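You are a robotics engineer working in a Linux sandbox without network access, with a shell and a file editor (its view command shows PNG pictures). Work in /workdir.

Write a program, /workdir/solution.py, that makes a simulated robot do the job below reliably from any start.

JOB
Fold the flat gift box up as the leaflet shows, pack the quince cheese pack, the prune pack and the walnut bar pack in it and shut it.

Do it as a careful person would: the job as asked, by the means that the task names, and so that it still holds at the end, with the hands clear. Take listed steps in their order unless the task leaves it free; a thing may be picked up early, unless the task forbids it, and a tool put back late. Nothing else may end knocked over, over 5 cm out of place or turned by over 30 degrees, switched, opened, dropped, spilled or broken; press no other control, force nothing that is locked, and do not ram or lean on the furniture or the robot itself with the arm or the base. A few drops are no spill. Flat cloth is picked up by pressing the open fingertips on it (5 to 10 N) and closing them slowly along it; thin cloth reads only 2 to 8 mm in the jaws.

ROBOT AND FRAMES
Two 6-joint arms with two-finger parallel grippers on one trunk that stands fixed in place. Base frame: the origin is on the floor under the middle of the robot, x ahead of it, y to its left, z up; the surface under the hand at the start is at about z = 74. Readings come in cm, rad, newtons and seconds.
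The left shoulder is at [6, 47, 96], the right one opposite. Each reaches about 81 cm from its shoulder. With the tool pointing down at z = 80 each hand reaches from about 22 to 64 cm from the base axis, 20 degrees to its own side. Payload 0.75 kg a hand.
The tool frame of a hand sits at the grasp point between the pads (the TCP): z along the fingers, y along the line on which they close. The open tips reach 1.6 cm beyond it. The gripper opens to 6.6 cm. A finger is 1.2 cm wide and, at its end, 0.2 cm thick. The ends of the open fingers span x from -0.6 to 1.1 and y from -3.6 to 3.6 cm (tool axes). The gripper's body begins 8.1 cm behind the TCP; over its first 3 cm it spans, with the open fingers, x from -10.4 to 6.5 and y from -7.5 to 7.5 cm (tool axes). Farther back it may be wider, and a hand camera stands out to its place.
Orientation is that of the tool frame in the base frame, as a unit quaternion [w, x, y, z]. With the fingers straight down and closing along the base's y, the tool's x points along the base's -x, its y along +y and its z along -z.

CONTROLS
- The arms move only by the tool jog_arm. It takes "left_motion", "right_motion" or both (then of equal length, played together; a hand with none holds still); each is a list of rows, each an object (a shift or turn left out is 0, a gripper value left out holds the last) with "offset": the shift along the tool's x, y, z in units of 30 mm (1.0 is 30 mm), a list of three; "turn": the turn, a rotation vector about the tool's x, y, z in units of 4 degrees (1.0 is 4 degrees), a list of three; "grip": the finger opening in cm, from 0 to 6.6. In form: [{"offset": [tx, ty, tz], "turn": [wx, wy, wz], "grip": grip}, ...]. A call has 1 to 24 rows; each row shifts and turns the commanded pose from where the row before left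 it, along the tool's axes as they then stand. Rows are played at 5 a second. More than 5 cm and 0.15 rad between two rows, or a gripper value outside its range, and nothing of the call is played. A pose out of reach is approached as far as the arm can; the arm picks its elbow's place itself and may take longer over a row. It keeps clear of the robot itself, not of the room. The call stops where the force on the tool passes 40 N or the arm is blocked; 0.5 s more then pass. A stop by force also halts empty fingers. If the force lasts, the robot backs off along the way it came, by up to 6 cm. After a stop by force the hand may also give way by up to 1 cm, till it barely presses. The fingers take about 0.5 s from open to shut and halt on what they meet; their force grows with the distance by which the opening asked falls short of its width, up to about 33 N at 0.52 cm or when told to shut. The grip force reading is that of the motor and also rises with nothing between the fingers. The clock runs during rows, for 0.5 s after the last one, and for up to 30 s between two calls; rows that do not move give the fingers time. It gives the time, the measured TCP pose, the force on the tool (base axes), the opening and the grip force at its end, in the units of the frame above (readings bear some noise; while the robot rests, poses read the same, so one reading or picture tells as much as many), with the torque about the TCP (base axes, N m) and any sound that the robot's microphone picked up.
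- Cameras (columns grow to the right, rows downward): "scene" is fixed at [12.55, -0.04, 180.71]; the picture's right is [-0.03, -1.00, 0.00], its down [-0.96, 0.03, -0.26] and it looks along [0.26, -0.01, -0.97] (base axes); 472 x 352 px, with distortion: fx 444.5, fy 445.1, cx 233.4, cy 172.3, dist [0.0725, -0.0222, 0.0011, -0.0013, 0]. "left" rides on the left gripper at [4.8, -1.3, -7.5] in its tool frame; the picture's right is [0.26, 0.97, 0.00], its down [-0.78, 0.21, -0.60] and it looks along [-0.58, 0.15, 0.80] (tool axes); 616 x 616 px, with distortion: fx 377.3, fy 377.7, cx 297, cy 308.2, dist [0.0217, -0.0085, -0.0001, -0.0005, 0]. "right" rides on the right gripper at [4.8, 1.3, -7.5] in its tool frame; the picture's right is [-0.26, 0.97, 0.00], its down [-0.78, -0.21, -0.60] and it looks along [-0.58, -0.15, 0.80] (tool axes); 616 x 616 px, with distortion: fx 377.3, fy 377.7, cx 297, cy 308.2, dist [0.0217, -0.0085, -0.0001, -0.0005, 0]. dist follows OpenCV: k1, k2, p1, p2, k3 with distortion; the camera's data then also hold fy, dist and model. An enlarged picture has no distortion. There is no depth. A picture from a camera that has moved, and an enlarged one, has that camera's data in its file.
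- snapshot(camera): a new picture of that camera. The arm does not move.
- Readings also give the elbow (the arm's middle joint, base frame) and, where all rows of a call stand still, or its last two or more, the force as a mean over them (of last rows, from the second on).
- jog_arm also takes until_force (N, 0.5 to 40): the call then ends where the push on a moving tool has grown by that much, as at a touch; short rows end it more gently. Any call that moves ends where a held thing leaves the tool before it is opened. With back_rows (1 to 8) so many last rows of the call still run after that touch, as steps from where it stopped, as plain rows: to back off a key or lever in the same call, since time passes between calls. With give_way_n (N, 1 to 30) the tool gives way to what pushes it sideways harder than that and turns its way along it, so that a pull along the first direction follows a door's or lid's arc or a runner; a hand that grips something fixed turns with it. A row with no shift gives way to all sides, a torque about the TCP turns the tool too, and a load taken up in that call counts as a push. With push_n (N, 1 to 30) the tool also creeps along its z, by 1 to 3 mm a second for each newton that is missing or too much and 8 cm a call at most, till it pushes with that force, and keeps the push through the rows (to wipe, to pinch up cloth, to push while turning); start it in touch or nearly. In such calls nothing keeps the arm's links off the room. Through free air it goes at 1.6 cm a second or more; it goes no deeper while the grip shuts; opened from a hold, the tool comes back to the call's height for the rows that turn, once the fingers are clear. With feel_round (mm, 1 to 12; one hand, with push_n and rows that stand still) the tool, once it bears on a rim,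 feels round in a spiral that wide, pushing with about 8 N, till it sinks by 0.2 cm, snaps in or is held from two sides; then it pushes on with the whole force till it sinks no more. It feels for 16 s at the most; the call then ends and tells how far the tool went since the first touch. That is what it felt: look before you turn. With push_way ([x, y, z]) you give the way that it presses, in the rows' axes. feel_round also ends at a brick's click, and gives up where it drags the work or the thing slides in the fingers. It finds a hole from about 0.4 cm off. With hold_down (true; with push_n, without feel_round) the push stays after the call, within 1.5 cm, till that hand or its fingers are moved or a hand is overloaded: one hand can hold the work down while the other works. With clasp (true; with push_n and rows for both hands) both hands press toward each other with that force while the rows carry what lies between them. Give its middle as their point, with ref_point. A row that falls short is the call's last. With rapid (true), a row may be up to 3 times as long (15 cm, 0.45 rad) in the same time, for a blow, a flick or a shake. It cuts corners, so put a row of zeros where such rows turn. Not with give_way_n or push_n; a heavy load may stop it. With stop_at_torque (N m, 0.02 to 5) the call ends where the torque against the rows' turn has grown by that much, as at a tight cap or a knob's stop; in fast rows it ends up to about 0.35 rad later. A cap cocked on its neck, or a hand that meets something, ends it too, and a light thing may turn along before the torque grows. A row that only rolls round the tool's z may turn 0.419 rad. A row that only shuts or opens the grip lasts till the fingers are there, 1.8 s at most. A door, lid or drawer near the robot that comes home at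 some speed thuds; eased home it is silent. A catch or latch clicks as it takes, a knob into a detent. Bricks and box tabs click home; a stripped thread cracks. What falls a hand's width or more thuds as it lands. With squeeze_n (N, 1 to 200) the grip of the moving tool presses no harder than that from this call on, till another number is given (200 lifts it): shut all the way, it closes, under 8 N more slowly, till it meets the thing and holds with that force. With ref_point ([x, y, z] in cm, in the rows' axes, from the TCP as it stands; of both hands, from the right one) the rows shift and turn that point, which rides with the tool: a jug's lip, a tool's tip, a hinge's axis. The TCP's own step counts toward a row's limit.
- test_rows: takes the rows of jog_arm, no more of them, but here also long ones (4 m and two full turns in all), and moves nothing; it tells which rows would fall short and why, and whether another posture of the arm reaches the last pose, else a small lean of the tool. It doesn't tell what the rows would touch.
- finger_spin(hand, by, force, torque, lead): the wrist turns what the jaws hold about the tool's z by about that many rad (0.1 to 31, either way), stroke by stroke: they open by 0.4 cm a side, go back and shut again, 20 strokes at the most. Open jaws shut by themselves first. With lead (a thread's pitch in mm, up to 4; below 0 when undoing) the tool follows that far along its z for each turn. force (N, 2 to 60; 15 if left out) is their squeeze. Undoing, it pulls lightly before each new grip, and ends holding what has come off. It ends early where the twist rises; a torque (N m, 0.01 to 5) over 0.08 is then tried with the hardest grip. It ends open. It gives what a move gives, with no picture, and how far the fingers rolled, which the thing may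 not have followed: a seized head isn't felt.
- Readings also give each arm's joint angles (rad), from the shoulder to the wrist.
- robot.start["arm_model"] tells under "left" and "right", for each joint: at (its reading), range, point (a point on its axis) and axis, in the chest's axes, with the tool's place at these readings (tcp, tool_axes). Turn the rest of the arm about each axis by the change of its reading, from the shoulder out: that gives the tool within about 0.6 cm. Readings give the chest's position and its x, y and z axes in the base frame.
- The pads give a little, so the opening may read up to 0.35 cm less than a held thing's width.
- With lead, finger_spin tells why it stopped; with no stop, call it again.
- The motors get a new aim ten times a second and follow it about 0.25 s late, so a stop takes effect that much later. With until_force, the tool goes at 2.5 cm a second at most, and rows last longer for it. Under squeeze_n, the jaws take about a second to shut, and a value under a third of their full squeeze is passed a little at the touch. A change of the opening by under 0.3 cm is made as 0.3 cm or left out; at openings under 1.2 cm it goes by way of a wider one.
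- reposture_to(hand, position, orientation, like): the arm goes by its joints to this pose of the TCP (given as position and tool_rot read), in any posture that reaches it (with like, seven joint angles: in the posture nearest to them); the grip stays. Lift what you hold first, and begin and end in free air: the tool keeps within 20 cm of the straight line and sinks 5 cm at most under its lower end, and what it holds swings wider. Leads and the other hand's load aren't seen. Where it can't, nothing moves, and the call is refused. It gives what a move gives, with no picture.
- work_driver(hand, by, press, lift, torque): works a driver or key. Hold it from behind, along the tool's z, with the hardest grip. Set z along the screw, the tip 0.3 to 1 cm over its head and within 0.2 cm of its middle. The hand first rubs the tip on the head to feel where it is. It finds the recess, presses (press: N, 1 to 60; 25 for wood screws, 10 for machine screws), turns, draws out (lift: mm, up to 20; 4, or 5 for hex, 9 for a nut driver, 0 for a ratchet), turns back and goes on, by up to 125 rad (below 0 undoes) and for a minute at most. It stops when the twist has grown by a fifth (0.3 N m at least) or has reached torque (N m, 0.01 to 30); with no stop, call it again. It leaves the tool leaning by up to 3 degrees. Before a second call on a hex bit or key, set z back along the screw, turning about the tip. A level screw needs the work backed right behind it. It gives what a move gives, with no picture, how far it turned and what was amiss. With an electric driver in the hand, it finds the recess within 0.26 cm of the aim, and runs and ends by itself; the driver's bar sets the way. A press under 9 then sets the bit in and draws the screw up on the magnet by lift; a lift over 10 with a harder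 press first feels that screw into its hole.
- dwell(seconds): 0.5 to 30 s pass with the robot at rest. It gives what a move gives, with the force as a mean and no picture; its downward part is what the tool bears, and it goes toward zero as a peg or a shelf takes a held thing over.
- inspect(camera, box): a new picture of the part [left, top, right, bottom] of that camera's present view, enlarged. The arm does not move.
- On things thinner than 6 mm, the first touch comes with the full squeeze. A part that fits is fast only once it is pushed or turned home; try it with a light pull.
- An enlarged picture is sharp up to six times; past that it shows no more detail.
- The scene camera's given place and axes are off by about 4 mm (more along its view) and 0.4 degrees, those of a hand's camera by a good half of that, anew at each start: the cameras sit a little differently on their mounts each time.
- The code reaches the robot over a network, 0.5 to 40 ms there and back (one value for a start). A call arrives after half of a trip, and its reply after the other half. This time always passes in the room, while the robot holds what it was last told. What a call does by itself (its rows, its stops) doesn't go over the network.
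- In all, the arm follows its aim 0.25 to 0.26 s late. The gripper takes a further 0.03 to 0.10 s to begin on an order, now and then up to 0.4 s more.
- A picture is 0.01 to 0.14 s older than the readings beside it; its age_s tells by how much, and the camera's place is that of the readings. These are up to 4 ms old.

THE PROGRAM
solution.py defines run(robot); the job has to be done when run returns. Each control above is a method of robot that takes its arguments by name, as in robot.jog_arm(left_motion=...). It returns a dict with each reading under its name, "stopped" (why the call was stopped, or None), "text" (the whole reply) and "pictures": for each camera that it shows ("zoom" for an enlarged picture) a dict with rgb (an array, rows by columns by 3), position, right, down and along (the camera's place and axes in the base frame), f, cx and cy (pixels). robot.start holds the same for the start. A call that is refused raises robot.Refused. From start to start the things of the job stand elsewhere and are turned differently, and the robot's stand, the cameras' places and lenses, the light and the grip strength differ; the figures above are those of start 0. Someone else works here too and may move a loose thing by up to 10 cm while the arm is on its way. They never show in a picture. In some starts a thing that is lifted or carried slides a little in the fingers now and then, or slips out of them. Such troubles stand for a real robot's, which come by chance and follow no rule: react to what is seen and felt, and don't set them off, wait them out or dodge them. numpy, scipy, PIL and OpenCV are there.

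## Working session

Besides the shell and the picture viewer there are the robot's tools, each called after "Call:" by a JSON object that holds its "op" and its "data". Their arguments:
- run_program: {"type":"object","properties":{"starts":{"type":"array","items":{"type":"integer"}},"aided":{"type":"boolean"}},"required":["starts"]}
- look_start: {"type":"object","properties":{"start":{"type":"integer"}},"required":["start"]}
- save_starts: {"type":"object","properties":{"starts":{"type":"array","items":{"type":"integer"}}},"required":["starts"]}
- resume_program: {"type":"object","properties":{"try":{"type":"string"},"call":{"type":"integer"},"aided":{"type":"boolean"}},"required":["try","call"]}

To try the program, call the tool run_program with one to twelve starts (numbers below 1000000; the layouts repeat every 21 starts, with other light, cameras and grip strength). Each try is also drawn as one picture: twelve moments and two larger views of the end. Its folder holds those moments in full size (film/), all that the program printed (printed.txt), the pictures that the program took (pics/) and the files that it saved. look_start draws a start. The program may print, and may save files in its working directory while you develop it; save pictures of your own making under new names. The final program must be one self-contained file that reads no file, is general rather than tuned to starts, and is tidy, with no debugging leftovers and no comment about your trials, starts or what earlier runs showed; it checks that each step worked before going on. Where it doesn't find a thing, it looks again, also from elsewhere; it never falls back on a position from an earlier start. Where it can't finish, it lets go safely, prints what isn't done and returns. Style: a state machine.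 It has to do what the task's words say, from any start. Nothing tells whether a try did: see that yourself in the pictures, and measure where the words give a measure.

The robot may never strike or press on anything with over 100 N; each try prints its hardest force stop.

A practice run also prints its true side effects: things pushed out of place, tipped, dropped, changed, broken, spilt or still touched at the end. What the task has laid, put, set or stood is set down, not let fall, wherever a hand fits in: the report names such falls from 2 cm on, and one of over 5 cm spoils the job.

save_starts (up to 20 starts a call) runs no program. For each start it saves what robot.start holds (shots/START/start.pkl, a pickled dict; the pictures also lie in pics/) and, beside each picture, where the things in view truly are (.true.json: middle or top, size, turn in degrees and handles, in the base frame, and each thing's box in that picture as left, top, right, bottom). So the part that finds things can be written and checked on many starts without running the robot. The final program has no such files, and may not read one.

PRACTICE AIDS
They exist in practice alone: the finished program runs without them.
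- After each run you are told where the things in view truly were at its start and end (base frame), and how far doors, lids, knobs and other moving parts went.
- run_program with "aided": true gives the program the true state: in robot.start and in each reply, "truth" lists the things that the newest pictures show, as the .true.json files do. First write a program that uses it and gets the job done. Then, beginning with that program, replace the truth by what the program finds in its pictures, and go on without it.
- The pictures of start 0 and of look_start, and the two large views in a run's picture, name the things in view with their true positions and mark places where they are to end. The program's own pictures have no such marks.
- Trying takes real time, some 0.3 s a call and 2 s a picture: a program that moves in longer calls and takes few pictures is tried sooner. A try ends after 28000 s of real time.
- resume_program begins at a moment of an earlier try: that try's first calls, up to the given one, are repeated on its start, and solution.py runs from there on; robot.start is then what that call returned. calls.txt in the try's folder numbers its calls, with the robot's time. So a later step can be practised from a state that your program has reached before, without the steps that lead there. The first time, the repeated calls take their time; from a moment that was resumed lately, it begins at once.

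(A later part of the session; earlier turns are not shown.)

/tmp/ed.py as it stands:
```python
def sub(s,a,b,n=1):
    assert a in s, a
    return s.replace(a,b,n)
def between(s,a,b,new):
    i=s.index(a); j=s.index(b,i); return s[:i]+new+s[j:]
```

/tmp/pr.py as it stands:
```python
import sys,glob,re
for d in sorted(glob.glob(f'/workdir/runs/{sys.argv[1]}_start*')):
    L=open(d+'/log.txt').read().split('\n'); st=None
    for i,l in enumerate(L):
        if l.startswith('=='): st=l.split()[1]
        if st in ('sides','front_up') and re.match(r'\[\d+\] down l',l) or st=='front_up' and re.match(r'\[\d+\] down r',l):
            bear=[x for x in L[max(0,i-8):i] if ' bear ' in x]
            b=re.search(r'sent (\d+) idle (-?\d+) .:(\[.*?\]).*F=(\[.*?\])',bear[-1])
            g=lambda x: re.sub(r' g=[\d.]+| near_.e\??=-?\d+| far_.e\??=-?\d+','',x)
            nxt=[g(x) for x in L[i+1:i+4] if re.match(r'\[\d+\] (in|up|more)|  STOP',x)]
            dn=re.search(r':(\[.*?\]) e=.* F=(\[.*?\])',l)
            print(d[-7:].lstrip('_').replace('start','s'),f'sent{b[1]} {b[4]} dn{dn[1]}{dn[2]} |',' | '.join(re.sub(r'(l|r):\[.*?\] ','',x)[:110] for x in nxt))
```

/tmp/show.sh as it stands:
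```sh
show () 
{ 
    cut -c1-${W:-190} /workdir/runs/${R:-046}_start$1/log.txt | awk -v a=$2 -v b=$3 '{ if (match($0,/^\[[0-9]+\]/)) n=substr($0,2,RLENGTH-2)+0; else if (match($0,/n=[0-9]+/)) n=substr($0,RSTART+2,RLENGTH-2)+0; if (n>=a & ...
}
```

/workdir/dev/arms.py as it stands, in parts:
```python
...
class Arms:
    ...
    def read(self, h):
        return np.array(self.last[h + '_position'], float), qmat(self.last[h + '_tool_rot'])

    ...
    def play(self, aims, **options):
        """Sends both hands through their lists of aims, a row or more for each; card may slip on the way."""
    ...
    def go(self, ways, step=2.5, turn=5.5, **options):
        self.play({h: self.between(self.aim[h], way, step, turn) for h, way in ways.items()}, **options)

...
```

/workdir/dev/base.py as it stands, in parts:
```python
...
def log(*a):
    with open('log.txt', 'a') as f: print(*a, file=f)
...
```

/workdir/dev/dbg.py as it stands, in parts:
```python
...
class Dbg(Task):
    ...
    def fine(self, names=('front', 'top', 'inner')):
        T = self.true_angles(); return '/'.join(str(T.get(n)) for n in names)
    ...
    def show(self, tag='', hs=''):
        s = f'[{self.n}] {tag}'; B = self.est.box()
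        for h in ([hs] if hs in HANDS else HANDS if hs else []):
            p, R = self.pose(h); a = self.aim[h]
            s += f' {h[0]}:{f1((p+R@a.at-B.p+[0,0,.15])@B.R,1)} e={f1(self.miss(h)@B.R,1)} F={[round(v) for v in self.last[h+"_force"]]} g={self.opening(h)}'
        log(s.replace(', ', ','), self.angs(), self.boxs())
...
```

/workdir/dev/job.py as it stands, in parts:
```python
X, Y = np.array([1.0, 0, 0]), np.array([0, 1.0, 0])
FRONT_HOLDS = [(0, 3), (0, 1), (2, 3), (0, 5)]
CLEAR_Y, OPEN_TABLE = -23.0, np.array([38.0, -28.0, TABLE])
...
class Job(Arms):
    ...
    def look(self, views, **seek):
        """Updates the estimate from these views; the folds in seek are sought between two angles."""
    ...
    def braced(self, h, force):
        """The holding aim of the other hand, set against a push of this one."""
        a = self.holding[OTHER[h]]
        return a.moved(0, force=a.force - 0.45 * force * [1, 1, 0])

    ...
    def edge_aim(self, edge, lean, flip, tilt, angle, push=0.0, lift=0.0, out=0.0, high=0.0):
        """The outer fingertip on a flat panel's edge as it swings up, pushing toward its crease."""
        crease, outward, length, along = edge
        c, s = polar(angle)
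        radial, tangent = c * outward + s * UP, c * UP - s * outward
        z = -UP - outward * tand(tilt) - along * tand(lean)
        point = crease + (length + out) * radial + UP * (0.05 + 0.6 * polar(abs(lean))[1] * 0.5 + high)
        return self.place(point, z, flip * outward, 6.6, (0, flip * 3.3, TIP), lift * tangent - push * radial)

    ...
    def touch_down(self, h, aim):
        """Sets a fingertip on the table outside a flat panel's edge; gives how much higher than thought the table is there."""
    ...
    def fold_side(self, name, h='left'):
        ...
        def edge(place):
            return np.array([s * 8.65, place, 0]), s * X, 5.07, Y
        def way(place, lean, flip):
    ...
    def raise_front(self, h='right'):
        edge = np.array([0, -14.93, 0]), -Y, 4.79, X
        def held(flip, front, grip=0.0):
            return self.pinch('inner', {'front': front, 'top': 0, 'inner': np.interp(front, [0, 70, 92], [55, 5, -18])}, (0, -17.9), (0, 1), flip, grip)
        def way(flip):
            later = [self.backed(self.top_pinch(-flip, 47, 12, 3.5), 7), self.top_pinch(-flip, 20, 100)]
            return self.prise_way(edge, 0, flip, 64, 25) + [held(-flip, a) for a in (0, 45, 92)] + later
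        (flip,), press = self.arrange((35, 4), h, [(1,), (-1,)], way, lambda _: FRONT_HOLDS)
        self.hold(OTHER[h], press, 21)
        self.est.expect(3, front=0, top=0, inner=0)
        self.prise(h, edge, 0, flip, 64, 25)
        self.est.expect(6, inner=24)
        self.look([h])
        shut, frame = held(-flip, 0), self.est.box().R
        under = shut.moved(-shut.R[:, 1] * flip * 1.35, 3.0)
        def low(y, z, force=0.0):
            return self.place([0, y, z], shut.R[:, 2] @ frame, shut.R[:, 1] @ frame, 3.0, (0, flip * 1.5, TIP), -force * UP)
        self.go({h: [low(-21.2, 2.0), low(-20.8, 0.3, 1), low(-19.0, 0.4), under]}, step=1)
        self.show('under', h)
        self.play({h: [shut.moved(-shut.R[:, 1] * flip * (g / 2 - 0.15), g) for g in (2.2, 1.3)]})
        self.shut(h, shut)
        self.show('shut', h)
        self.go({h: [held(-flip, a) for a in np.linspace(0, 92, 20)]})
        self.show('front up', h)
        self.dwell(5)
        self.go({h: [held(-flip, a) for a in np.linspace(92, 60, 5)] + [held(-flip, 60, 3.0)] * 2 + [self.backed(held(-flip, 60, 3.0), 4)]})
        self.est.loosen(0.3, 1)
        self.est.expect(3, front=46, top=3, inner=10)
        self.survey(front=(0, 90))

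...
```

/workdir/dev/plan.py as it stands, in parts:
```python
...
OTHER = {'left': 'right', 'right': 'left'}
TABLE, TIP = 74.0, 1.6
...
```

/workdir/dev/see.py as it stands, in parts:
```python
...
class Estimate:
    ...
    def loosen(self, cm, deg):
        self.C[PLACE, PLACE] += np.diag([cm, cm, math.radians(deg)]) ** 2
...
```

```bash
cd /workdir/dev; . /tmp/show.sh; R=049 W=200 show 9 100 200 | head -70; python3 /tmp/pr.py 049 | cut -c1-330 | head -60
```

```text
[100] beside l:[-14.2,-3.2,0.3] e=[0.1,-0.0,-0.1] F=[-6,6,3] g=6.6  
[102] over l:[-5.3,-3.2,2.5] e=[-0.3,0.2,0.0] F=[-14,12,15] g=3.69 near_be=-15 near_fe=-15 near=143 box=47.8,7.8,-16
[103] held l:[-5.1,-3.2,2.3] e=[-0.1,0.2,-0.2] F=[-10,6,10] g=3.66 near_be=-29 near_fe=-29 near=147 box=47.9,7.8,-16
[108] look s 0.95 435 d=[-0.3,0.1,0.7]  near_be=-13 near_fe?=-13 near=87 box=47.9,8.0,-16
== sides n=108 t=208 real=294
   choose left -9.0 None 
   place [34.0, 10.0, 0.0] 0.4
[110] look r 0.71 70 d=[-0.4,-0.1,0.8]   
[112] bear 7 sent 1 idle 3 r:[-0.2,-14.0,0.3] e=[-0.2,-0.0,-0.1] F=[-1,0,6] g=5.01  
[113] bear 7 sent 4 idle 3 r:[-0.2,-14.0,0.3] e=[-0.2,-0.0,-0.1] F=[-3,-2,10] g=5.01  
[115] look l 0.83 38 d=[-0.4,-0.1,0.7]   
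[117] bear 7 sent 1 idle 4 l:[-0.1,22.1,0.4] e=[-0.2,-0.1,-0.1] F=[0,0,6] g=4.98  
[118] bear 7 sent 4 idle 4 l:[-0.1,22.1,0.3] e=[-0.2,-0.0,-0.1] F=[-4,2,11] g=4.98  
[119] wiped l:[-20.0,20.0,0.4] e=[-0.6,0.3,-0.0] F=[8,-3,3] g=4.98 r:[-10.7,-15.5,0.4] e=[-0.8,-0.3,-0.0] F=[7,5,4] g=5.04  box=35.9,10.1,-7
[120] dragged l:[-20.0,19.9,0.4] e=[-0.6,0.3,-0.1] F=[-10,11,27] g=4.8 r:[-10.6,-15.5,0.4] e=[-0.7,-0.3,-0.1] F=[-9,-13,20] g=4.98  box=35.8,10.1,-7
[125] look s 0.64 250 d=[-0.2,-0.0,-0.2]   box=36.2,10.4,-6
   choose left 0.2 (-3, 10, -1) [-4.0, -5.0, 0.6, -0.1, 0.7, -0.7]
[127] look r 0.66 84 d=[-0.2,-0.0,-0.1]   
[129] bear 22 sent 8 idle 5 r:[-4.3,-4.9,0.8] e=[-0.3,0.1,0.1] F=[-7,-13,23] g=5.04  box=36.2,10.6,-7
[130] bear 22 sent 12 idle 5 r:[-4.3,-4.9,0.8] e=[-0.3,0.1,0.1] F=[-1,-6,27] g=5.07  
[133] look l* 0.52 64 d=[-0.3,-0.3,0.7]   box=36.3,10.6,-7
[135] look l* 0.39 33 d=[-0.2,-0.3,0.7]   
[136] down l:[14.0,-3.2,-0.1] e=[-0.4,-0.2,-0.2] F=[6,-6,13] g=6.48  
[138] in l:[13.1,-2.6,-0.0] e=[-0.6,0.4,0.1] F=[21,-8,0] g=6.6 r:[-4.5,-4.7,0.8] e=[-0.3,0.3,0.1] F=[-9,-5,25] g=5.19  box=35.6,11.3,-3
[139] up l:[7.9,-3.7,2.1] e=[-3.3,-0.7,-2.2] F=[13,-12,-5] g=6.57  box=35.6,11.5,-2
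[141] look l* 0.37 35 d=[0.0,-1.7,0.2] WRONG {far: 22/-0}  
[143] beside l:[14.3,-3.2,0.2] e=[-0.1,-0.0,-0.1] F=[-1,0,3] g=6.57  
[145] over l:[3.3,-3.2,0.9] e=[-1.7,0.2,-1.6] F=[9,-10,-6] g=3.51  
[146] held l:[3.2,-3.3,1.1] e=[-1.8,0.1,-1.5] F=[5,-6,-5] g=3.51  
[151] look s 0.61 232 d=[-0.1,-0.0,0.4] WRONG {far: 32/-0, far_fe: -7/0, far_be: -6/0}  box=35.6,11.4,-2
SETBACK sides 151 the fold "far" has sprung back
[154] look s 0.61 234 d=[-0.2,-0.0,0.3] WRONG {far: 6/-0, far_fe: -6/0, far_be: -5/0}  
== sides n=154 t=303 real=445
   choose left 0.3 (-6, 10, -1) [-4.0, -8.0, 0.6, -0.1, 0.7, -0.7]
   place [34.0, 10.0, 0.0] 0.4
[156] look r 0.72 82 d=[-0.2,0.0,0.4] WRONG {far_fe: -5/0, far_be: -3/0}  
[158] bear 22 sent 8 idle 6 r:[-4.1,-8.1,0.8] e=[-0.1,-0.1,0.1] F=[-5,-5,18] g=5.01  
[159] bear 22 sent 14 idle 6 r:[-4.0,-8.1,0.8] e=[-0.0,-0.1,0.0] F=[-2,-5,27] g=5.01  
[162] look l* 0.52 63 d=[-0.2,-0.1,0.4] WRONG {far_fe: -5/0}  box=35.6,11.5,-2
[164] look l* 0.44 39 d=[-0.1,-0.1,0.4] WRONG {far_fe: -4/0}  
[165] down l:[14.1,-6.1,-0.1] e=[-0.3,-0.1,-0.2] F=[8,-6,12] g=6.51  
[167] in l:[11.7,-6.5,0.0] e=[-2.0,-0.5,0.1] F=[17,-5,2] g=6.6 r:[-2.1,-8.4,0.8] e=[2.0,-0.4,0.0] F=[-3,-2,22] g=5.01 near=86 box=33.2,11.6,2
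[168] up l:[7.5,-6.7,2.0] e=[-3.7,-0.7,-2.4] F=[11,-13,-6] g=6.6  box=32.1,11.5,3
[170] look l* 0.02 2 d=[3.4,-0.1,-4.6] WRONG {far: 25/-0, far_fe: -4/0}  
[172] beside l:[14.2,-6.2,0.3] e=[-0.1,-0.0,-0.1] F=[-13,13,3] g=6.6  
[174] over l:[3.0,-6.1,0.5] e=[-2.0,0.3,-2.1] F=[10,-11,-6] g=3.51  box=32.2,11.5,3
[175] held l:[2.9,-6.2,0.6] e=[-2.1,0.2,-1.9] F=[6,-7,-4] g=3.51  
[180] look s* 0.14 54 d=[3.3,-0.4,-3.6] WRONG {far: 88/0, far_fe: -9/0, far_be: -9/0}  box=32.2,11.8,2
   find [32.0, 12.0, 0.04] 0.43
[182] look s* 0.57 197 d=[-0.1,-0.1,0.6] WRONG {far: 27/0, far_fe: -7/0, far_be: -6/0}  
SETBACK sides 182 the fold "far" has sprung back
[185] look s* 0.58 197 d=[-0.1,-0.1,0.5] WRONG {far_fe: -6/0, far_be: -5/0}  
== sides n=185 t=369 real=554
   choose left -1.5 (-6, 4, -1) [-4.0, -8.0, 0.6, -0.0, 0.7, -0.7]
   place [34.0, 10.0, 0.0] 0.4
[187] look r 0.71 66 d=[-0.0,-0.1,0.7] WRONG {far_fe: -6/0, far_be: -4/0}  
[189] bear 7 sent 1 idle 3 r:[-0.4,-13.9,0.4] e=[-0.4,0.1,-0.0] F=[-1,0,6] g=5.01  
[190] bear 7 sent 4 idle 3 r:[-0.4,-13.9,0.4] e=[-0.4,0.1,-0.1] F=[-1,1,10] g=5.01  
[192] look l 0.83 38 d=[-0.1,-0.2,0.8] WRONG {far_fe: -6/0}  
[194] bear 7 sent 1 idle 5 l:[-0.2,22.1,0.5] e=[-0.2,0.1,0.0] F=[-3,4,8] g=4.98  
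[195] bear 7 sent 4 idle 5 l:[-0.1,22.1,0.4] e=[-0.2,0.1,-0.0] F=[-1,1,13] g=4.98  
[196] wiped l:[3.2,19.6,0.5] e=[0.4,-0.6,0.1] F=[-6,3,6] g=5.01 r:[1.8,-16.6,0.4] e=[0.5,-0.9,-0.1] F=[3,10,2] g=5.04  box=34.5,9.3,2
[197] dragged l:[3.2,20.0,0.7] e=[0.3,-0.2,0.3] F=[5,-4,-6] g=5.01 r:[1.8,-16.5,0.4] e=[0.6,-0.8,-0.1] F=[-6,-12,17] g=4.98  box=34.5,9.4,2
s1 sent11 [-1,-3,26] dn[14.0,2.9,-0.0][6,-2,14] | [113] in e=[-0.2,0.5,0.1] F=[25,-6,-2] e=[-0.3,0.3,0.4] F=[-14,-12,27]  box=38.2,6.2,6 | [114] up e=[0.3,1.4,-0.7] F=[22,-4,2] far=46 box=37.7,6.7,8
s1 sent12 [-5,-3,25] dn[-14.5,-5.9,0.3][-4,8,19] | [137] in e=[0.0,0.1,-0.1] F=[-16,3,8] e=[-0.3,0.0,0.3] F=[0,-2,26]   | [138] up e=[-0.9,0.2,-0.8] F=[-11,-3,-2] near=46 box=37.7,6.8,9 | [139] more e=[2.1,0.5,-0.1] F=[-4,-4,-3] near=84 
s1 sent8 [-3,6,25] dn[-0.2,-20.7,0.1][-9,-12,23] | [246] in e=[-0.2,-0.1,0.1] F=[-6,15,25] e=[0.0,-0.2,0.0] F=[-6,-23,8]  box=34.6,3.3,0 | [247] up e=[0.2,0.3,0.5] F=[-2,-10,5] inner=61 top=10 box=34.7,3.4,0
s10 sent11 [-4,-6,25] dn[-14.5,-2.7,-0.2][2,-6,12] | [71] in e=[0.1,0.2,-0.0] F=[-20,8,11] e=[-0.3,-0.1,0.1] F=[11,4,22]   | [72] up e=[2.8,1.4,-0.5] F=[-4,6,-1] near=6 box=41.2,3.7,1
s10 sent11 [-6,-6,25] dn[-14.5,-5.7,-0.3][-3,5,12] | [101] in e=[0.2,0.2,0.0] F=[-22,15,10] e=[-0.2,-0.0,0.1] F=[4,-1,22]   | [102] up e=[-0.0,0.1,-0.6] F=[-11,6,-1] near=57 box=41.5,3.9,1
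s10 sent11 [-1,-6,25] dn[14.1,-2.8,-0.2][6,-6,11] | [143] in e=[-0.2,0.5,0.0] F=[24,-6,0] e=[-0.1,0.4,0.1] F=[-10,-10,25]  box=34.0,8.4,3 | [144] up e=[0.4,1.5,-0.7] F=[22,-8,1] far=46 box=33.3,8.8,5
s10 sent11 [-8,8,26] dn[-0.3,-20.5,0.1][-3,-7,24] | [272] in e=[0.0,0.2,-0.0] F=[-3,11,23] e=[-0.1,-0.1,0.0] F=[-10,-26,15]  box=37.0,4.1,-1 | [273] up e=[0.0,0.4,0.5] F=[-3,-11,4] inner=58 top=12 box=37.1,4.2,-1
s11 sent12 [-5,-10,27] dn[14.1,5.8,-0.0][-3,2,13] |   STOP 84 stopped in row 2 (right hand): the force on the tool passed its limit at 40 N (the readings are from
s11 sent12 [-2,-4,27] dn[-14.6,-2.9,0.1][-5,9,15] | [120] in e=[0.0,0.1,-0.0] F=[-21,14,10] e=[-0.1,-0.1,0.4] F=[6,-1,27]   | [121] up e=[-1.0,0.2,-0.9] F=[-16,7,1] near=44 box=40.9,3.5,-2 | [122] more e=[2.2,0.7,-0.2] F=[-8,3,-3] near=85 
s11 sent11 [-9,-14,29] dn[14.1,-3.0,0.0][-3,3,13] | [163] in e=[-0.3,0.5,0.1] F=[16,2,-1] e=[0.1,0.1,0.4] F=[-12,-11,28]  box=34.5,7.8,5 | [164] up e=[0.6,1.7,-0.9] F=[22,-6,0] far=43 box=33.9,8.2,8 | [165] more e=[0.2,1.7,-0.6] F=[21,-4,2] far=48 
s11 sent10 [-1,4,23] dn[-0.3,-20.7,0.2][-7,-10,28] | [287] in e=[-0.1,0.4,0.1] F=[-5,13,24] e=[-0.1,-0.1,0.0] F=[-10,-26,15]  box=37.1,4.3,4 | [288] up e=[0.1,-1.2,-0.5] F=[-7,-19,7] inner=32 top=16 box=37.2,4.4,5 | [289] more e=[0.1,1.1,0.8] F=[-1,-8,2] inner=63 
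s12 sent12 [1,-1,27] dn[-14.5,-2.8,0.2][-1,-2,13] | [71] in e=[0.1,0.1,0.0] F=[-18,7,9] e=[-0.4,-0.0,0.2] F=[4,1,23]   | [72] up e=[-0.8,0.2,-0.8] F=[-15,6,0] near=45 box=40.3,3.4,2 | [73] more e=[0.9,0.1,0.4] F=[-10,3,5] near=68 
s12 sent17 [0,-2,28] dn[14.3,5.9,0.2][3,0,16] | [114] in e=[-0.3,0.4,0.0] F=[27,-5,-4] e=[-0.3,0.0,0.2] F=[-5,-4,33]  box=34.2,6.2,8 | [115] up e=[-0.1,0.9,-0.2] F=[18,-4,2] far=55 box=34.0,6.5,9
s12 sent11 [-3,5,25] dn[-0.2,-20.5,0.0][0,-2,15] | [245] in e=[-0.3,0.4,0.1] F=[-2,9,28] e=[-0.1,-0.0,0.0] F=[-7,-22,7]   | [246] up e=[-0.4,0.5,0.2] F=[-4,-9,2] front=11 inner=32 top=18 box=37.5,3.7,3
s16 sent11 [-9,-8,27] dn[-14.7,-5.5,-0.6][-2,-1,11] | [104] in e=[-0.6,0.3,0.0] F=[-25,21,12] e=[-0.1,0.0,0.0] F=[5,1,22]  box=39.8,3.9,6 | [105] up e=[3.1,1.5,-0.9] F=[-2,2,-4]  
s16 sent12 [-5,-6,27] dn[-14.6,-2.5,-0.7][-1,0,6] | [131] in e=[-0.4,0.4,-0.0] F=[-23,14,10] e=[-0.2,-0.1,0.0] F=[2,-3,25]   | [132] up e=[2.9,1.5,-0.7] F=[-1,2,-5]  box=40.0,4.3,5
s16 sent16 [-5,-5,31] dn[-14.6,-5.6,0.0][0,-1,15] | [159] in e=[0.3,0.3,0.0] F=[-21,12,12] e=[-0.3,-0.2,0.0] F=[8,3,27]  box=40.4,4.6,5 | [160] up e=[-1.3,0.3,-1.3] F=[-13,0,-3] near=36 box=40.5,4.6,5 | [161] more e=[1.4,0.3,0.6] F=[-8,1,5] near=75 
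s16 sent15 [-1,-4,27] dn[14.5,6.4,-0.0][0,2,13] | [187] in e=[-0.2,0.9,0.0] F=[28,-5,-3] e=[-0.4,0.4,0.1] F=[-5,-4,30]  box=40.6,5.2,5 | [188] up e=[0.2,1.4,-0.4] F=[22,-3,2] far=52 box=40.4,5.4,7
s16 sent11 [-5,5,25] dn[-0.6,-20.7,-0.0][-7,-10,26] |   STOP 302 stopped in row 4 (right hand): the force on the tool passed its limit at 40 N (the readings are fro
s16 sent10 [-4,6,24] dn[-0.3,-20.5,0.0][-2,-4,18] | [322] in e=[-0.2,0.1,-0.0] F=[-2,8,26] e=[-0.1,-0.2,0.0] F=[-8,-23,9]  box=36.5,1.7,1 | [323] up e=[0.1,0.0,0.4] F=[-1,-11,5] inner=51 top=15 box=36.6,1.8,1
s18 sent12 [0,-2,26] dn[-14.5,-2.7,-0.1][-3,5,12] | [74] in e=[0.2,0.2,0.0] F=[-14,2,8] e=[-0.2,-0.1,0.1] F=[0,-3,25]   | [75] up e=[-0.9,0.2,-0.9] F=[-13,5,-1] near=44 box=40.4,3.4,1 | [76] more e=[0.9,0.2,0.4] F=[-10,4,4] near=68 
s18 sent12 [-8,-12,26] dn[14.0,3.2,-0.1][0,1,12] | [118] in e=[-0.2,0.7,0.0] F=[27,-9,-2] e=[-0.4,0.2,0.1] F=[-10,-10,27]  box=35.1,4.2,0 | [119] up e=[0.2,1.6,-0.6] F=[20,-5,2] far=48 box=34.7,4.7,2
s18 sent8 [-1,3,24] dn[-0.1,-20.4,-0.0][-1,-3,18] | [266] in e=[-0.1,0.5,-0.1] F=[-5,12,24] e=[0.1,0.1,0.1] F=[-6,-23,8] front=0  | [267] up e=[-0.2,0.2,-0.3] F=[-2,-9,-1] front=20 inner=13 top=14 box=37.1,4.0,3
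s4 sent15 [-2,-1,29] dn[14.3,6.0,0.2][7,-4,14] |   STOP 89 stopped in row 2 (right hand): the force on the tool passed its limit at 40 N (the readings are from
s4 sent14 [0,4,25] dn[14.3,6.0,0.2][6,-3,14] | [112] in e=[-0.5,0.5,0.1] F=[28,-9,-2] e=[-0.9,0.2,0.1] F=[-7,-2,26] front=1 box=36.3,8.0,-3 | [113] up e=[-0.3,0.9,-0.4] F=[20,-6,2] far=50 box=35.9,8.3,-2
s4 sent12 [-6,-8,25] dn[-14.4,0.3,0.2][-8,14,21] | [154] in e=[0.1,0.2,0.0] F=[-20,11,10] e=[-0.3,0.0,-0.0] F=[10,5,20]   | [155] up e=[-0.6,0.1,-0.5] F=[-12,4,0] near=51 box=40.3,4.3,4
s4 sent8 [-4,8,25] dn[-0.3,-20.6,-0.1][1,-2,13] | [273] in e=[0.0,0.1,0.2] F=[-6,15,27] e=[-0.2,0.2,0.0] F=[-9,-23,6]   | [274] up e=[-0.0,0.3,0.4] F=[-3,-10,1] inner=50 near=85 top=15 box=35.4,3.8,-1
s5 sent14 [0,-2,26] dn[14.1,6.0,-0.2][-6,6,11] | [68] in e=[-0.4,0.3,0.0] F=[26,-7,-3] e=[-0.6,0.3,-0.1] F=[-6,5,24]  box=37.6,7.5,-2 | [69] up e=[-0.3,0.8,-0.3] F=[21,-6,3] far=52 box=37.1,7.8,-1
s5 sent13 [-4,-6,26] dn[-14.5,0.4,-0.0][-3,3,12] | [108] in e=[0.1,0.3,-0.0] F=[-19,9,9] e=[-0.1,0.2,-0.0] F=[6,3,19]   | [109] up e=[-0.7,0.2,-0.5] F=[-12,1,0] near=50 box=40.2,4.3,4
s5 sent14 [0,0,29] dn[-0.2,-20.5,-0.1][-2,-6,17] |   STOP 227 stopped in row 2 (right hand): the force on the tool passed its limit at 40 N (the readings are fro
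s5 sent11 [-1,1,25] dn[-0.3,-20.8,-0.1][-9,-10,16] | [248] in e=[-0.4,0.3,-0.1] F=[-6,14,26] e=[-0.1,-0.1,0.1] F=[-12,-28,10]   | [249] up e=[0.2,0.1,0.4] F=[-1,-11,5] inner=53 top=14 box=35.4,4.5,2
s6 sent12 [-10,-13,25] dn[-15.0,0.3,-0.2][-5,8,11] | [65] in e=[0.2,0.1,0.0] F=[-22,16,11] e=[-0.3,-0.2,0.1] F=[1,-9,25]   | [66] up e=[0.2,-0.0,-0.1] F=[-12,8,2] near=55 box=41.1,8.1,-19
s6 sent14 [0,-2,28] dn[14.1,-2.9,-0.2][10,-8,11] | [108] in e=[-0.4,0.7,0.0] F=[19,-4,-2] e=[-0.5,0.0,0.0] F=[-8,-5,28] near=82 box=35.3,9.2,-2 | [109] up e=[-3.6,-0.9,-2.2] F=[14,-14,-5]  box=35.2,9.4,-1
s6 sent13 [-3,-7,28] dn[14.1,-5.9,-0.2][-7,7,10] | [155] in e=[-0.3,0.6,-0.0] F=[20,0,-2] e=[-0.1,0.2,-0.0] F=[-11,-6,28]  box=33.1,8.1,6 | [156] up e=[0.3,1.2,-0.5] F=[23,-8,2] far=49 box=32.6,8.3,8
s6 sent12 [-6,9,26] dn[-0.4,-20.6,-0.1][-8,-7,17] | [301] in e=[-0.1,-0.1,0.0] F=[-4,12,25] e=[-0.1,-0.1,0.0] F=[-14,-28,11]   | [302] up e=[0.1,-0.0,0.3] F=[-3,-12,6] inner=50 top=14 box=38.2,3.5,2
s7 sent14 [-5,-10,27] dn[14.3,3.1,-0.1][6,-3,13] | [79] in e=[-0.3,0.6,-0.0] F=[21,-3,-3] e=[0.2,-0.0,0.1] F=[-9,-8,31]  box=34.2,5.4,3 | [80] up e=[0.2,1.3,-0.6] F=[22,-6,2] far=49 box=33.9,5.8,5
s7 sent12 [-3,-4,25] dn[-14.6,-5.7,-0.1][-1,-3,14] | [122] in e=[-0.1,0.2,0.0] F=[-19,6,10] e=[0.1,-0.2,0.0] F=[6,1,22]   | [123] up e=[-1.0,0.2,-0.6] F=[-14,2,-1] near=48  | [124] more e=[1.5,0.1,0.7] F=[-8,1,5] near=80 
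s7 sent11 [-1,1,26] dn[-0.0,-20.6,-0.0][-2,-4,16] | [254] in e=[-0.4,0.2,-0.0] F=[-6,14,30] e=[0.1,0.2,0.0] F=[-4,-19,7]   | [255] up e=[0.2,-0.4,0.0] F=[-3,-15,6] inner=33 top=23 box=34.0,4.7,4
s8 sent12 [-4,-4,25] dn[-14.6,-5.7,0.1][0,-3,14] | [73] in e=[0.1,0.3,-0.0] F=[-18,8,10] e=[-0.6,0.2,0.0] F=[4,2,24]   | [74] up e=[3.1,1.5,-0.9] F=[-3,3,-4] near=4 box=39.7,4.6,7
s8 sent14 [0,-3,27] dn[-14.6,-5.9,0.1][1,-4,15] | [101] in e=[0.2,0.2,-0.0] F=[-18,3,8] e=[-0.3,-0.1,-0.0] F=[4,1,25]   | [102] up e=[-0.0,0.3,-0.7] F=[-8,-2,-2] near=58 box=39.9,4.6,7
s8 sent15 [2,-1,28] dn[14.2,6.0,-0.1][4,-2,13] | [126] in e=[-0.3,0.4,0.1] F=[28,-7,-3] e=[-0.4,0.2,0.0] F=[-10,-8,29]  box=40.1,5.2,7 | [127] up e=[0.2,1.2,-0.5] F=[20,-4,2] far=49 box=39.8,5.6,8
s8 sent8 [-3,7,22] dn[-0.2,-20.7,-0.1][-4,-7,17] | [239] in e=[-0.3,0.2,-0.0] F=[-6,14,23] e=[0.0,-0.1,0.0] F=[-5,-22,9]  box=35.4,3.9,2 | [240] up e=[0.2,0.3,0.5] F=[-4,-10,5] inner=56 top=13 
s9 sent14 [1,-1,26] dn[-14.7,-5.8,0.0][-8,10,14] | [68] in e=[0.0,0.1,-0.0] F=[-20,15,12] e=[-0.4,0.1,0.1] F=[4,-1,22]   | [69] up e=[1.8,1.2,-0.2] F=[-8,8,3] near=6 box=46.8,7.9,-15
s9 sent15 [1,0,28] dn[-14.5,-3.0,-0.0][-6,8,12] | [96] in e=[0.5,-0.1,0.0] F=[-20,14,8] e=[0.0,-0.2,0.1] F=[11,1,22]  box=47.5,7.8,-15 | [97] up e=[0.7,0.3,-0.4] F=[-13,9,5] near=63 box=47.6,7.7,-15
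s9 sent12 [-1,-6,27] dn[14.0,-3.2,-0.1][6,-6,13] | [138] in e=[-0.6,0.4,0.1] F=[21,-8,0] e=[-0.3,0.3,0.1] F=[-9,-5,25]  box=35.6,11.3,-3 | [139] up e=[-3.3,-0.7,-2.2] F=[13,-12,-5]  box=35.6,11.5,-2
s9 sent14 [-2,-5,27] dn[14.1,-6.1,-0.1][8,-6,12] | [167] in e=[-2.0,-0.5,0.1] F=[17,-5,2] e=[2.0,-0.4,0.0] F=[-3,-2,22] near=86 box=33.2,11.6,2 | [168] up e=[-3.7,-0.7,-2.4] F=[11,-13,-6]  box=32.1,11.5,3
s9 sent12 [-5,-9,26] dn[14.0,-5.9,-0.1][0,0,12] | [215] in e=[-0.4,0.6,0.1] F=[25,-5,0] e=[0.0,0.1,0.1] F=[-10,-7,25]  box=34.3,10.1,3 | [216] up e=[-3.9,-0.7,-2.2] F=[12,-11,-5] box=33.7,10.5,7
s9 sent13 [-2,-8,29] dn[14.2,-5.8,-0.1][5,-5,12] | [261] in e=[-1.4,0.2,0.1] F=[20,-6,0] e=[2.0,-0.5,0.1] F=[-5,-4,24] far=1 box=32.7,10.0,2 | [262] up e=[-3.7,-0.5,-2.3] F=[12,-13,-6] far=0 box=30.1,9.8,6
s9 sent15 [-4,-7,27] dn[13.8,-6.0,-0.1][4,-3,13] | [325] in e=[-0.3,0.7,0.1] F=[28,-7,-2] e=[-0.1,0.1,0.0] F=[-14,-10,31]  box=33.4,10.4,4 | [326] up e=[-3.9,-0.4,-2.1] F=[12,-13,-5]  box=32.7,10.9,8
```

```bash
cd /workdir/dev; python3 - <<'E'
exec(open('/tmp/ed.py').read())
s=open('job.py').read()
s=sub(s,"""        crease, outward, length, along = edge
""","""        crease, outward, length, along, veer = edge
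""")
s=sub(s,"(0, flip * 3.3, TIP), lift * tangent - push * radial)","(0, flip * 3.3, TIP), lift * tangent - push * (radial + veer * along))")
s=sub(s,"return np.array([s * 8.65, place, 0]), s * X, 5.07, Y","return np.array([s * 8.65, place, 0]), s * X, 5.07, Y, VEER * (s > 0)")
s=sub(s,"edge = np.array([0, -14.93, 0]), -Y, 4.79, X","edge = np.array([0, -14.93, 0]), -Y, 4.79, X, 0.0")
s=sub(s,"FRONT_HOLDS =","VEER = 0.35\nFRONT_HOLDS =")
open('job.py','w').write(s)
E
cat > e4.py <<'E'
class Exp(Dbg):
    def prise(self, h, edge, lean, flip, top, tilt=8, lift=3.5):
        def aim(*args, high=0.0, **kw):
            return self.edge_aim(edge, lean, flip, tilt, *args, high=high + level, **kw)
        def lead(aims):
            self.play({h: aims, g: [self.braced(h, a.force) for a in aims]})
        g, level = OTHER[h], 0.0
        level = self.touch_down(h, aim)
        for veer, push, top in ((0.2, 12, 0), (0.4, 12, 0), (0.6, 12, 0), (0.4, 12, 60)):
            log('T', veer, push, top)
            edge = (*edge[:4], veer)
            lead([aim(0, 0, -3, out=0.7), aim(0, 0, -3, out=0.2), aim(0, 3, -3), aim(0, 5, -3)])
            self.show('in5 ' + self.fine(('far',)), 'both')
            lead([aim(0, 8, -3), aim(0, push, -2)])
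            self.show('in ' + self.fine(('far',)), 'both')
            if top:
              aims = [aim(a, np.interp(a, [20, 45], [push, 8]), lift * min(1, a / 22)) for a in top * np.linspace(0, 1, 24) ** 1.5]
              for k in range(0, 24, 4):
                lead(aims[k:k+4])
                self.show(f'k{k} ' + self.fine(('far',)), 'both')
            self.go({h: [aim(top * .7, out=0.3), aim(top * .5, out=1.2), aim(0, out=1.0, high=0.5)], g: [self.holding[g]]})
            self.est.loosen(0.3, 1); self.look([h])
        raise KeyError
def run(robot):
    b = Exp(robot); b.fold_side('far')
E
./mk e4.py 049_start9 sides108
```

```text
resume 049_start9 call 108
```

Call:
{"op": "resume_program", "data": {"try": "049_start9", "call": 108, "aided": true}}

```text
start 9: the program ran to its end; ended at 282 s after 50 calls; force stops 0; side effects: sweet box is still touched; picture: runs/051_start9/film.png
truly, at the start (base frame, cm): flat gift box middle [46.2, 8.3, 74.1], turned -14.0 degrees; quince cheese pack middle [35.4, -18.5, 75.1], turned -65.0 degrees; flat gift box inside top [46.2, 8.5, 74.3], turned -14.0 degrees; prune pack middle [41.1, -34.3, 75.1], turned -165.0 degrees; walnut bar pack middle [49.0, -23.1, 75.0], turned 125.0 degrees; flat gift box left side middle [35.3, 11.1, 74.1], turned to 0.0 degrees (shut 90.0, open 0.0); flat gift box left front ear middle [32.4, -0.3, 74.1], turned to -0.0 degrees (shut 90.0, open 0.0); flat gift box left back ear middle [38.2, 22.4, 74.1], turned to 0.0 degrees (shut 90.0, open 0.0); flat gift box front wall middle [43.3, -3.1, 74.1], turned to -0.0 degrees (shut 90.0, open 0.0); flat gift box wall top middle [42.6, -5.9, 74.1], turned to -0.0 degrees (shut 90.0, open 0.0); flat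 gift box back wall middle [49.1, 19.7, 74.1], turned to -0.0 degrees (shut 90.0, open 0.0); flat gift box inner wall middle [41.9, -8.6, 74.1], turned to 0.0 degrees (shut 90.0, open 0.0); flat gift box right side middle [57.1, 5.5, 74.1], turned to 0.0 degrees (shut 90.0, open 0.0); flat gift box right front ear middle [54.1, -5.9, 74.1], turned to -0.0 degrees (shut 90.0, open 0.0); flat gift box left lid wing middle [42.1, 33.4, 74.1], turned to 0.0 degrees (shut 90.0, open 0.0); flat gift box right back ear middle [59.9, 16.8, 74.1], turned to 0.0 degrees (shut 90.0, open 0.0)
truly, at the end (base frame, cm): flat gift box middle [37.6, 9.3, 74.1], turned 1.0 degrees; quince cheese pack middle [32.6, -27.2, 75.1], turned 0.0 degrees; flat gift box inside top [37.6, 9.4, 74.3], turned 1.0 degrees; prune pack middle [41.1, -34.3, 75.1], turned -165.0 degrees; walnut bar pack middle [49.6, -28.9, 75.0], turned 125.0 degrees; flat gift box right side middle [48.5, 9.4, 75.3], turned to 26.6 degrees (shut 90.0, open 0.0); flat gift box left side middle [28.8, 9.2, 76.7], turned to 86.6 degrees (shut 90.0, open 0.0); flat gift box front wall middle [37.7, -2.5, 74.2], turned to 0.2 degrees (shut 90.0, open 0.0); flat gift box left front ear middle [28.2, -2.5, 76.7], turned to -13.3 degrees (shut 90.0, open 0.0); flat gift box right back ear middle [48.4, 21.1, 75.3], turned to 0.1 degrees (shut 90.0, open 0.0); flat gift box wall top middle [37.7, -5.3, 74.2], turned to -0.1 degrees (shut 90.0, open 0.0); flat gift box right front ear middle [48.6, -2.4, 75.3], turned to 0.3 degrees (shut 90.0, open 0.0); flat gift box inner wall middle [37.8, -8.2, 74.2], turned to 0.1 degrees (shut 90.0, open 0.0); flat gift box back wall middle [37.4, 21.0, 74.1], turned to 0.1 degrees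 (shut 90.0, open 0.0); flat gift box left back ear middle [28.0, 20.8, 76.7], turned to -13.2 degrees (shut 90.0, open 0.0); flat gift box right lid wing middle [47.5, 32.6, 74.2], turned to 0.2 degrees (shut 90.0, open 0.0)
truly, parts that move: flat gift box left side turns from 90 (shut) to 0 (open) degrees: 0 at the start, 0 to 87.2 on the way, 86.6 at the end; flat gift box left front ear turns from 90 (shut) to 0 (open) degrees: -0 at the start, -13.3 to -0 on the way, -13.3 at the end; flat gift box left back ear turns from 90 (shut) to 0 (open) degrees: 0 at the start, -13.3 to 0 on the way, -13.2 at the end; flat gift box front wall turns from 90 (shut) to 0 (open) degrees: -0 at the start, -0.1 to 0.2 on the way, 0.2 at the end; flat gift box wall top turns from 90 (shut) to 0 (open) degrees: -0 at the start, -0.3 to 0.3 on the way, -0.1 at the end; flat gift box back wall turns from 90 (shut) to 0 (open) degrees: -0 at the start, -0.1 to 0.1 on the way, 0.1 at the end; flat gift box inner wall turns from 90 (shut) to 0 (open) degrees: 0 at the start, 0 to 0.4 on the way, 0.1 at the end; flat gift box right side turns from 90 (shut) to 0 (open) degrees: 0 at the start, 0 to 60.2 on the way, 26.6 at the end
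```

```bash
cd /workdir/dev; cut -c1-200 ../runs/051_start9/log.txt | head -60
```

```text
   choose left -9.0 None 
   place [35.0, 8.0, 0.17] 0.2
[110] look r 0.80 79 d=[-0.4,-0.1,0.8]   
[112] bear 7 sent 1 idle 3 r:[-0.1,-14.1,0.3] e=[-0.1,-0.1,-0.1] F=[0,1,4] g=5.01  
[113] bear 7 sent 5 idle 3 r:[-0.1,-14.1,0.3] e=[-0.1,-0.1,-0.2] F=[-6,-6,12] g=4.98  
[115] look l 0.88 40 d=[-0.4,-0.1,0.8]   
[117] bear 7 sent 1 idle 4 l:[-0.1,22.1,0.3] e=[-0.2,-0.1,-0.1] F=[0,0,4] g=4.98  
[118] bear 7 sent 5 idle 4 l:[-0.1,22.1,0.3] e=[-0.2,-0.1,-0.2] F=[1,-1,10] g=4.98  
[119] wiped l:[-22.2,17.0,0.4] e=[-0.7,0.3,-0.0] F=[6,-3,3] g=4.98 r:[-6.7,-16.5,0.3] e=[-0.7,-0.5,-0.1] F=[9,4,5] g=5.04  box=37.5,8.4,0
[120] dragged l:[-22.2,16.9,0.4] e=[-0.7,0.2,-0.0] F=[-12,10,27] g=4.77 r:[-6.7,-16.5,0.3] e=[-0.6,-0.4,-0.2] F=[-11,-16,21] g=4.95  box=37.4,8.4,0
[125] look s 0.66 262 d=[-0.2,-0.1,0.8]   box=37.7,8.8,0
   choose left -0.1 (0, 10, -1) [-2.0, -2.0, 0.6, -0.0, 0.7, -0.7]
[127] look r 0.63 80 d=[-0.2,-0.1,0.8]   
[129] bear 22 sent 8 idle 6 r:[-2.2,-2.0,0.7] e=[-0.2,-0.0,-0.0] F=[-7,-12,21] g=5.01  box=37.8,9.0,0
[130] bear 22 sent 13 idle 6 r:[-2.2,-2.0,0.7] e=[-0.2,-0.0,-0.0] F=[-7,-10,26] g=5.01  
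[131] bear 22 sent 15 idle 6 r:[-2.2,-2.0,0.7] e=[-0.2,-0.0,-0.0] F=[-2,-6,30] g=5.01  
[133] look l 0.62 78 d=[-0.2,-0.3,0.6]   
[135] look l* 0.32 25 d=[-0.2,-0.3,0.6]   
[136] down l:[14.1,-0.0,-0.1] e=[-0.4,-0.0,-0.2] F=[7,-6,12] g=6.48  
T 0.2 12 0
[137] in5 0.3 l:[13.6,-0.1,-0.1] e=[-0.2,-0.1,0.0] F=[13,-4,0] g=6.6 r:[-2.3,-2.0,0.7] e=[-0.1,-0.0,-0.0] F=[-8,-10,29] g=5.07  
[138] in 0.3 l:[13.4,0.1,-0.1] e=[-0.3,0.1,0.1] F=[27,-7,-4] g=6.6 r:[-2.3,-1.9,0.7] e=[-0.2,0.1,-0.0] F=[-9,-10,32] g=5.19  box=37.7,9.1,1
[140] look l* 0.27 18 d=[-0.2,-0.2,0.1]   box=37.7,9.2,1
T 0.4 12 0
[141] in5 0.4 l:[13.6,-0.2,-0.1] e=[-0.2,-0.2,0.1] F=[19,-7,0] g=6.6 r:[-2.3,-2.1,0.7] e=[-0.2,0.1,-0.0] F=[-11,-13,30] g=5.07  
[142] in 0.4 l:[13.5,-0.2,-0.0] e=[-0.2,-0.2,0.1] F=[28,-5,-3] g=6.6 r:[-2.3,-2.1,0.7] e=[-0.2,0.1,-0.0] F=[-11,-11,30] g=5.19  
[144] look l* 0.24 16 d=[-0.2,-0.2,0.1]   
T 0.6 12 0
[145] in5 0.4 l:[13.5,-0.2,-0.1] e=[-0.2,-0.2,0.0] F=[15,-3,0] g=6.6 r:[-2.3,-2.1,0.7] e=[-0.3,0.1,-0.0] F=[-6,-6,30] g=5.04  
[146] in 1.2 l:[13.4,-0.3,0.0] e=[-0.3,-0.3,0.2] F=[10,12,-1] g=6.6 r:[-2.3,-2.1,0.7] e=[-0.3,0.2,-0.0] F=[-9,-11,28] g=5.16 far=1 
[148] look l* 0.21 14 d=[-0.1,-0.2,1.1]  far=0 box=37.6,9.2,0
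T 0.4 12 60
[149] in5 0.3 l:[13.5,-0.0,-0.1] e=[-0.3,-0.0,0.1] F=[18,-6,1] g=6.6 r:[-2.4,-2.1,0.7] e=[-0.4,0.2,-0.0] F=[-5,-7,27] g=5.07  
[150] in 1.5 l:[13.4,-0.1,0.0] e=[-0.3,-0.1,0.2] F=[12,8,-1] g=6.6 r:[-2.4,-2.0,0.7] e=[-0.3,0.2,-0.0] F=[-11,-13,28] g=5.16 far=2 
[151] k0 4.6 l:[13.4,-0.1,0.4] e=[-0.3,-0.1,0.2] F=[31,-8,-4] g=6.6 r:[-2.4,-2.0,0.7] e=[-0.3,0.2,-0.0] F=[-11,-13,29] g=5.19 far=5 
[152] k4 8.3 l:[13.4,-0.1,0.6] e=[-0.3,-0.1,-0.1] F=[29,-4,-6] g=6.6 r:[-2.4,-2.0,0.7] e=[-0.3,0.2,-0.0] F=[-11,-12,29] g=5.19 far=8 
[153] k8 18.7 l:[13.1,-0.0,1.6] e=[-0.3,-0.0,-0.0] F=[29,-4,-5] g=6.6 r:[-2.4,-2.0,0.7] e=[-0.3,0.2,-0.0] F=[-13,-11,30] g=5.19 far=19 box=37.6,9.3,1
[154] k12 34.2 l:[12.6,0.1,2.8] e=[-0.4,0.1,0.3] F=[25,-3,0] g=6.6 r:[-2.4,-2.0,0.7] e=[-0.3,0.2,-0.0] F=[-3,-3,28] g=5.19 far=34 
[155] k16 45.5 l:[11.9,0.1,3.5] e=[-0.3,0.1,0.1] F=[22,-5,1] g=6.6 r:[-2.4,-2.0,0.7] e=[-0.4,0.2,-0.0] F=[-4,-5,28] g=5.16 far=46 
[156] k20 60.2 l:[10.9,0.1,4.4] e=[-0.2,0.1,0.1] F=[20,-4,4] g=6.6 r:[-2.4,-2.0,0.7] e=[-0.4,0.3,-0.0] F=[-6,-5,29] g=5.13 far=60 
[158] look l* 0.11 8 d=[-0.1,-0.3,0.1] WRONG {far: -0/27} far=27 
Traceback (most recent call last):
  File "solution.py", line 2214, in run
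    try: _run(robot)
         ~~~~^^^^^^^
  File "solution.py", line 2207, in run
    b = Exp(robot); b.fold_side('far')
                    ~~~~~~~~~~~^^^^^^^
  File "solution.py", line 1221, in fold_side
    self.prise(h, edge(option[0]), *option[1:], prised)
    ~~~~~~~~~~^^^^^^^^^^^^^^^^^^^^^^^^^^^^^^^^^^^^^^^^^
  File "solution.py", line 2205, in prise
    raise KeyError
KeyError
```

```bash
cd /workdir/dev; ls ../runs/049_start9/ck_* ../runs/049_start8/ck_sides* ../runs/049_start10/ck_sides*; python3 - <<'E'
exec(open('/tmp/ed.py').read())
s=open('e4.py').read()
s=sub(s,"((0.2, 12, 0), (0.4, 12, 0), (0.6, 12, 0), (0.4, 12, 60))","((0, 12, 0), (-0.3, 12, 0), (-0.6, 12, 0), (0.3, 12, 0), (0.6, 12, 0), (0, 12, 60))")
s=sub(s,"fold_side('far')","fold_side('near')")
s=s.replace("('far',)","('near',)")
open('e4.py','w').write(s)
E
```

```text
../runs/049_start10/ck_sides114.pkl
../runs/049_start10/ck_sides155.pkl
../runs/049_start10/ck_sides41.pkl
../runs/049_start8/ck_sides113.pkl
../runs/049_start8/ck_sides138.pkl
../runs/049_start8/ck_sides45.pkl
../runs/049_start9/ck_calibrate4.pkl
../runs/049_start9/ck_clear23.pkl
../runs/049_start9/ck_sides108.pkl
../runs/049_start9/ck_sides56.pkl
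```

```bash
cd /workdir/dev; ./mk e4.py 049_start9 sides56
```

```text
resume 049_start9 call 56
```

Call:
{"op": "resume_program", "data": {"try": "049_start9", "call": 56, "aided": true}}

```text
start 9: the program ran to its end; ended at 126 s after 25 calls; force stops 1, the hardest at 40 N; side effects: sweet box is still touched; sweet box left side is still touched; picture: runs/052_start9/film.png
truly, at the start (base frame, cm): flat gift box middle [46.2, 8.3, 74.1], turned -14.0 degrees; quince cheese pack middle [35.4, -18.5, 75.1], turned -65.0 degrees; flat gift box inside top [46.2, 8.5, 74.3], turned -14.0 degrees; prune pack middle [41.1, -34.3, 75.1], turned -165.0 degrees; walnut bar pack middle [49.0, -23.1, 75.0], turned 125.0 degrees; flat gift box left side middle [35.3, 11.1, 74.1], turned to 0.0 degrees (shut 90.0, open 0.0); flat gift box left front ear middle [32.4, -0.3, 74.1], turned to -0.0 degrees (shut 90.0, open 0.0); flat gift box left back ear middle [38.2, 22.4, 74.1], turned to 0.0 degrees (shut 90.0, open 0.0); flat gift box front wall middle [43.3, -3.1, 74.1], turned to -0.0 degrees (shut 90.0, open 0.0); flat gift box wall top middle [42.6, -5.9, 74.1], turned to -0.0 degrees (shut 90.0, open 0.0); flat gift box back wall middle [49.1, 19.7, 74.1], turned to -0.0 degrees (shut 90.0, open 0.0); flat gift box inner wall middle [41.9, -8.6, 74.1], turned to 0.0 degrees (shut 90.0, open 0.0); flat gift box right side middle [57.1, 5.5, 74.1], turned to 0.0 degrees (shut 90.0, open 0.0); flat gift box right front ear middle [54.1, -5.9, 74.1], turned to -0.0 degrees (shut 90.0, open 0.0); flat gift box left lid wing middle [42.1, 33.4, 74.1], turned to 0.0 degrees (shut 90.0, open 0.0); flat gift box right back ear middle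 [59.9, 16.8, 74.1], turned to 0.0 degrees (shut 90.0, open 0.0)
truly, at the end (base frame, cm): flat gift box middle [47.0, 7.8, 74.1], turned -15.0 degrees; quince cheese pack middle [32.6, -27.2, 75.1], turned 0.0 degrees; flat gift box inside top [47.1, 7.9, 74.3], turned -15.0 degrees; prune pack middle [41.1, -34.3, 75.1], turned -165.0 degrees; walnut bar pack middle [49.6, -28.9, 75.0], turned 125.0 degrees; flat gift box left side middle [36.2, 10.6, 74.2], turned to 0.0 degrees (shut 90.0, open 0.0); flat gift box front wall middle [44.0, -3.6, 74.2], turned to 0.1 degrees (shut 90.0, open 0.0); flat gift box wall top middle [43.3, -6.4, 74.2], turned to -0.0 degrees (shut 90.0, open 0.0); flat gift box right front ear middle [54.8, -6.5, 74.2], turned to 0.3 degrees (shut 90.0, open 0.0); flat gift box left front ear middle [33.2, -0.7, 74.2], turned to 0.2 degrees (shut 90.0, open 0.0); flat gift box right side middle [57.9, 4.9, 74.2], turned to 0.4 degrees (shut 90.0, open 0.0); flat gift box inner wall middle [42.5, -9.1, 74.2], turned to -0.0 degrees (shut 90.0, open 0.0); flat gift box left back ear middle [39.2, 21.9, 74.2], turned to 0.3 degrees (shut 90.0, open 0.0); flat gift box back wall middle [50.0, 19.1, 74.1], turned to 0.0 degrees (shut 90.0, open 0.0); flat gift box right back ear middle [60.8, 16.2, 74.2], turned to -0.0 degrees (shut 90.0, open 0.0); flat gift box left lid wing middle [43.1, 32.9, 74.2], turned to 0.0 degrees (shut 90.0, open 0.0)
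truly, parts that move: flat gift box left side turns from 90 (shut) to 0 (open) degrees: 0 at the start, 0 to 0.2 on the way, 0 at the end; flat gift box left front ear turns from 90 (shut) to 0 (open) degrees: -0 at the start, -0 to 0.2 on the way, 0.2 at the end; flat gift box left back ear turns from 90 (shut) to 0 (open) degrees: 0 at the start, 0 to 0.3 on the way, 0.3 at the end; flat gift box front wall turns from 90 (shut) to 0 (open) degrees: -0 at the start, -0 to 0.1 on the way, 0.1 at the end; flat gift box wall top turns from 90 (shut) to 0 (open) degrees: -0 at the start, -0 to -0 on the way, -0 at the end; flat gift box back wall turns from 90 (shut) to 0 (open) degrees: -0 at the start, -0 to 0.1 on the way, 0 at the end; flat gift box inner wall turns from 90 (shut) to 0 (open) degrees: 0 at the start, 0 to 0 on the way, -0 at the end; flat gift box right side turns from 90 (shut) to 0 (open) degrees: 0 at the start, 0 to 0.4 on the way, 0.4 at the end
```

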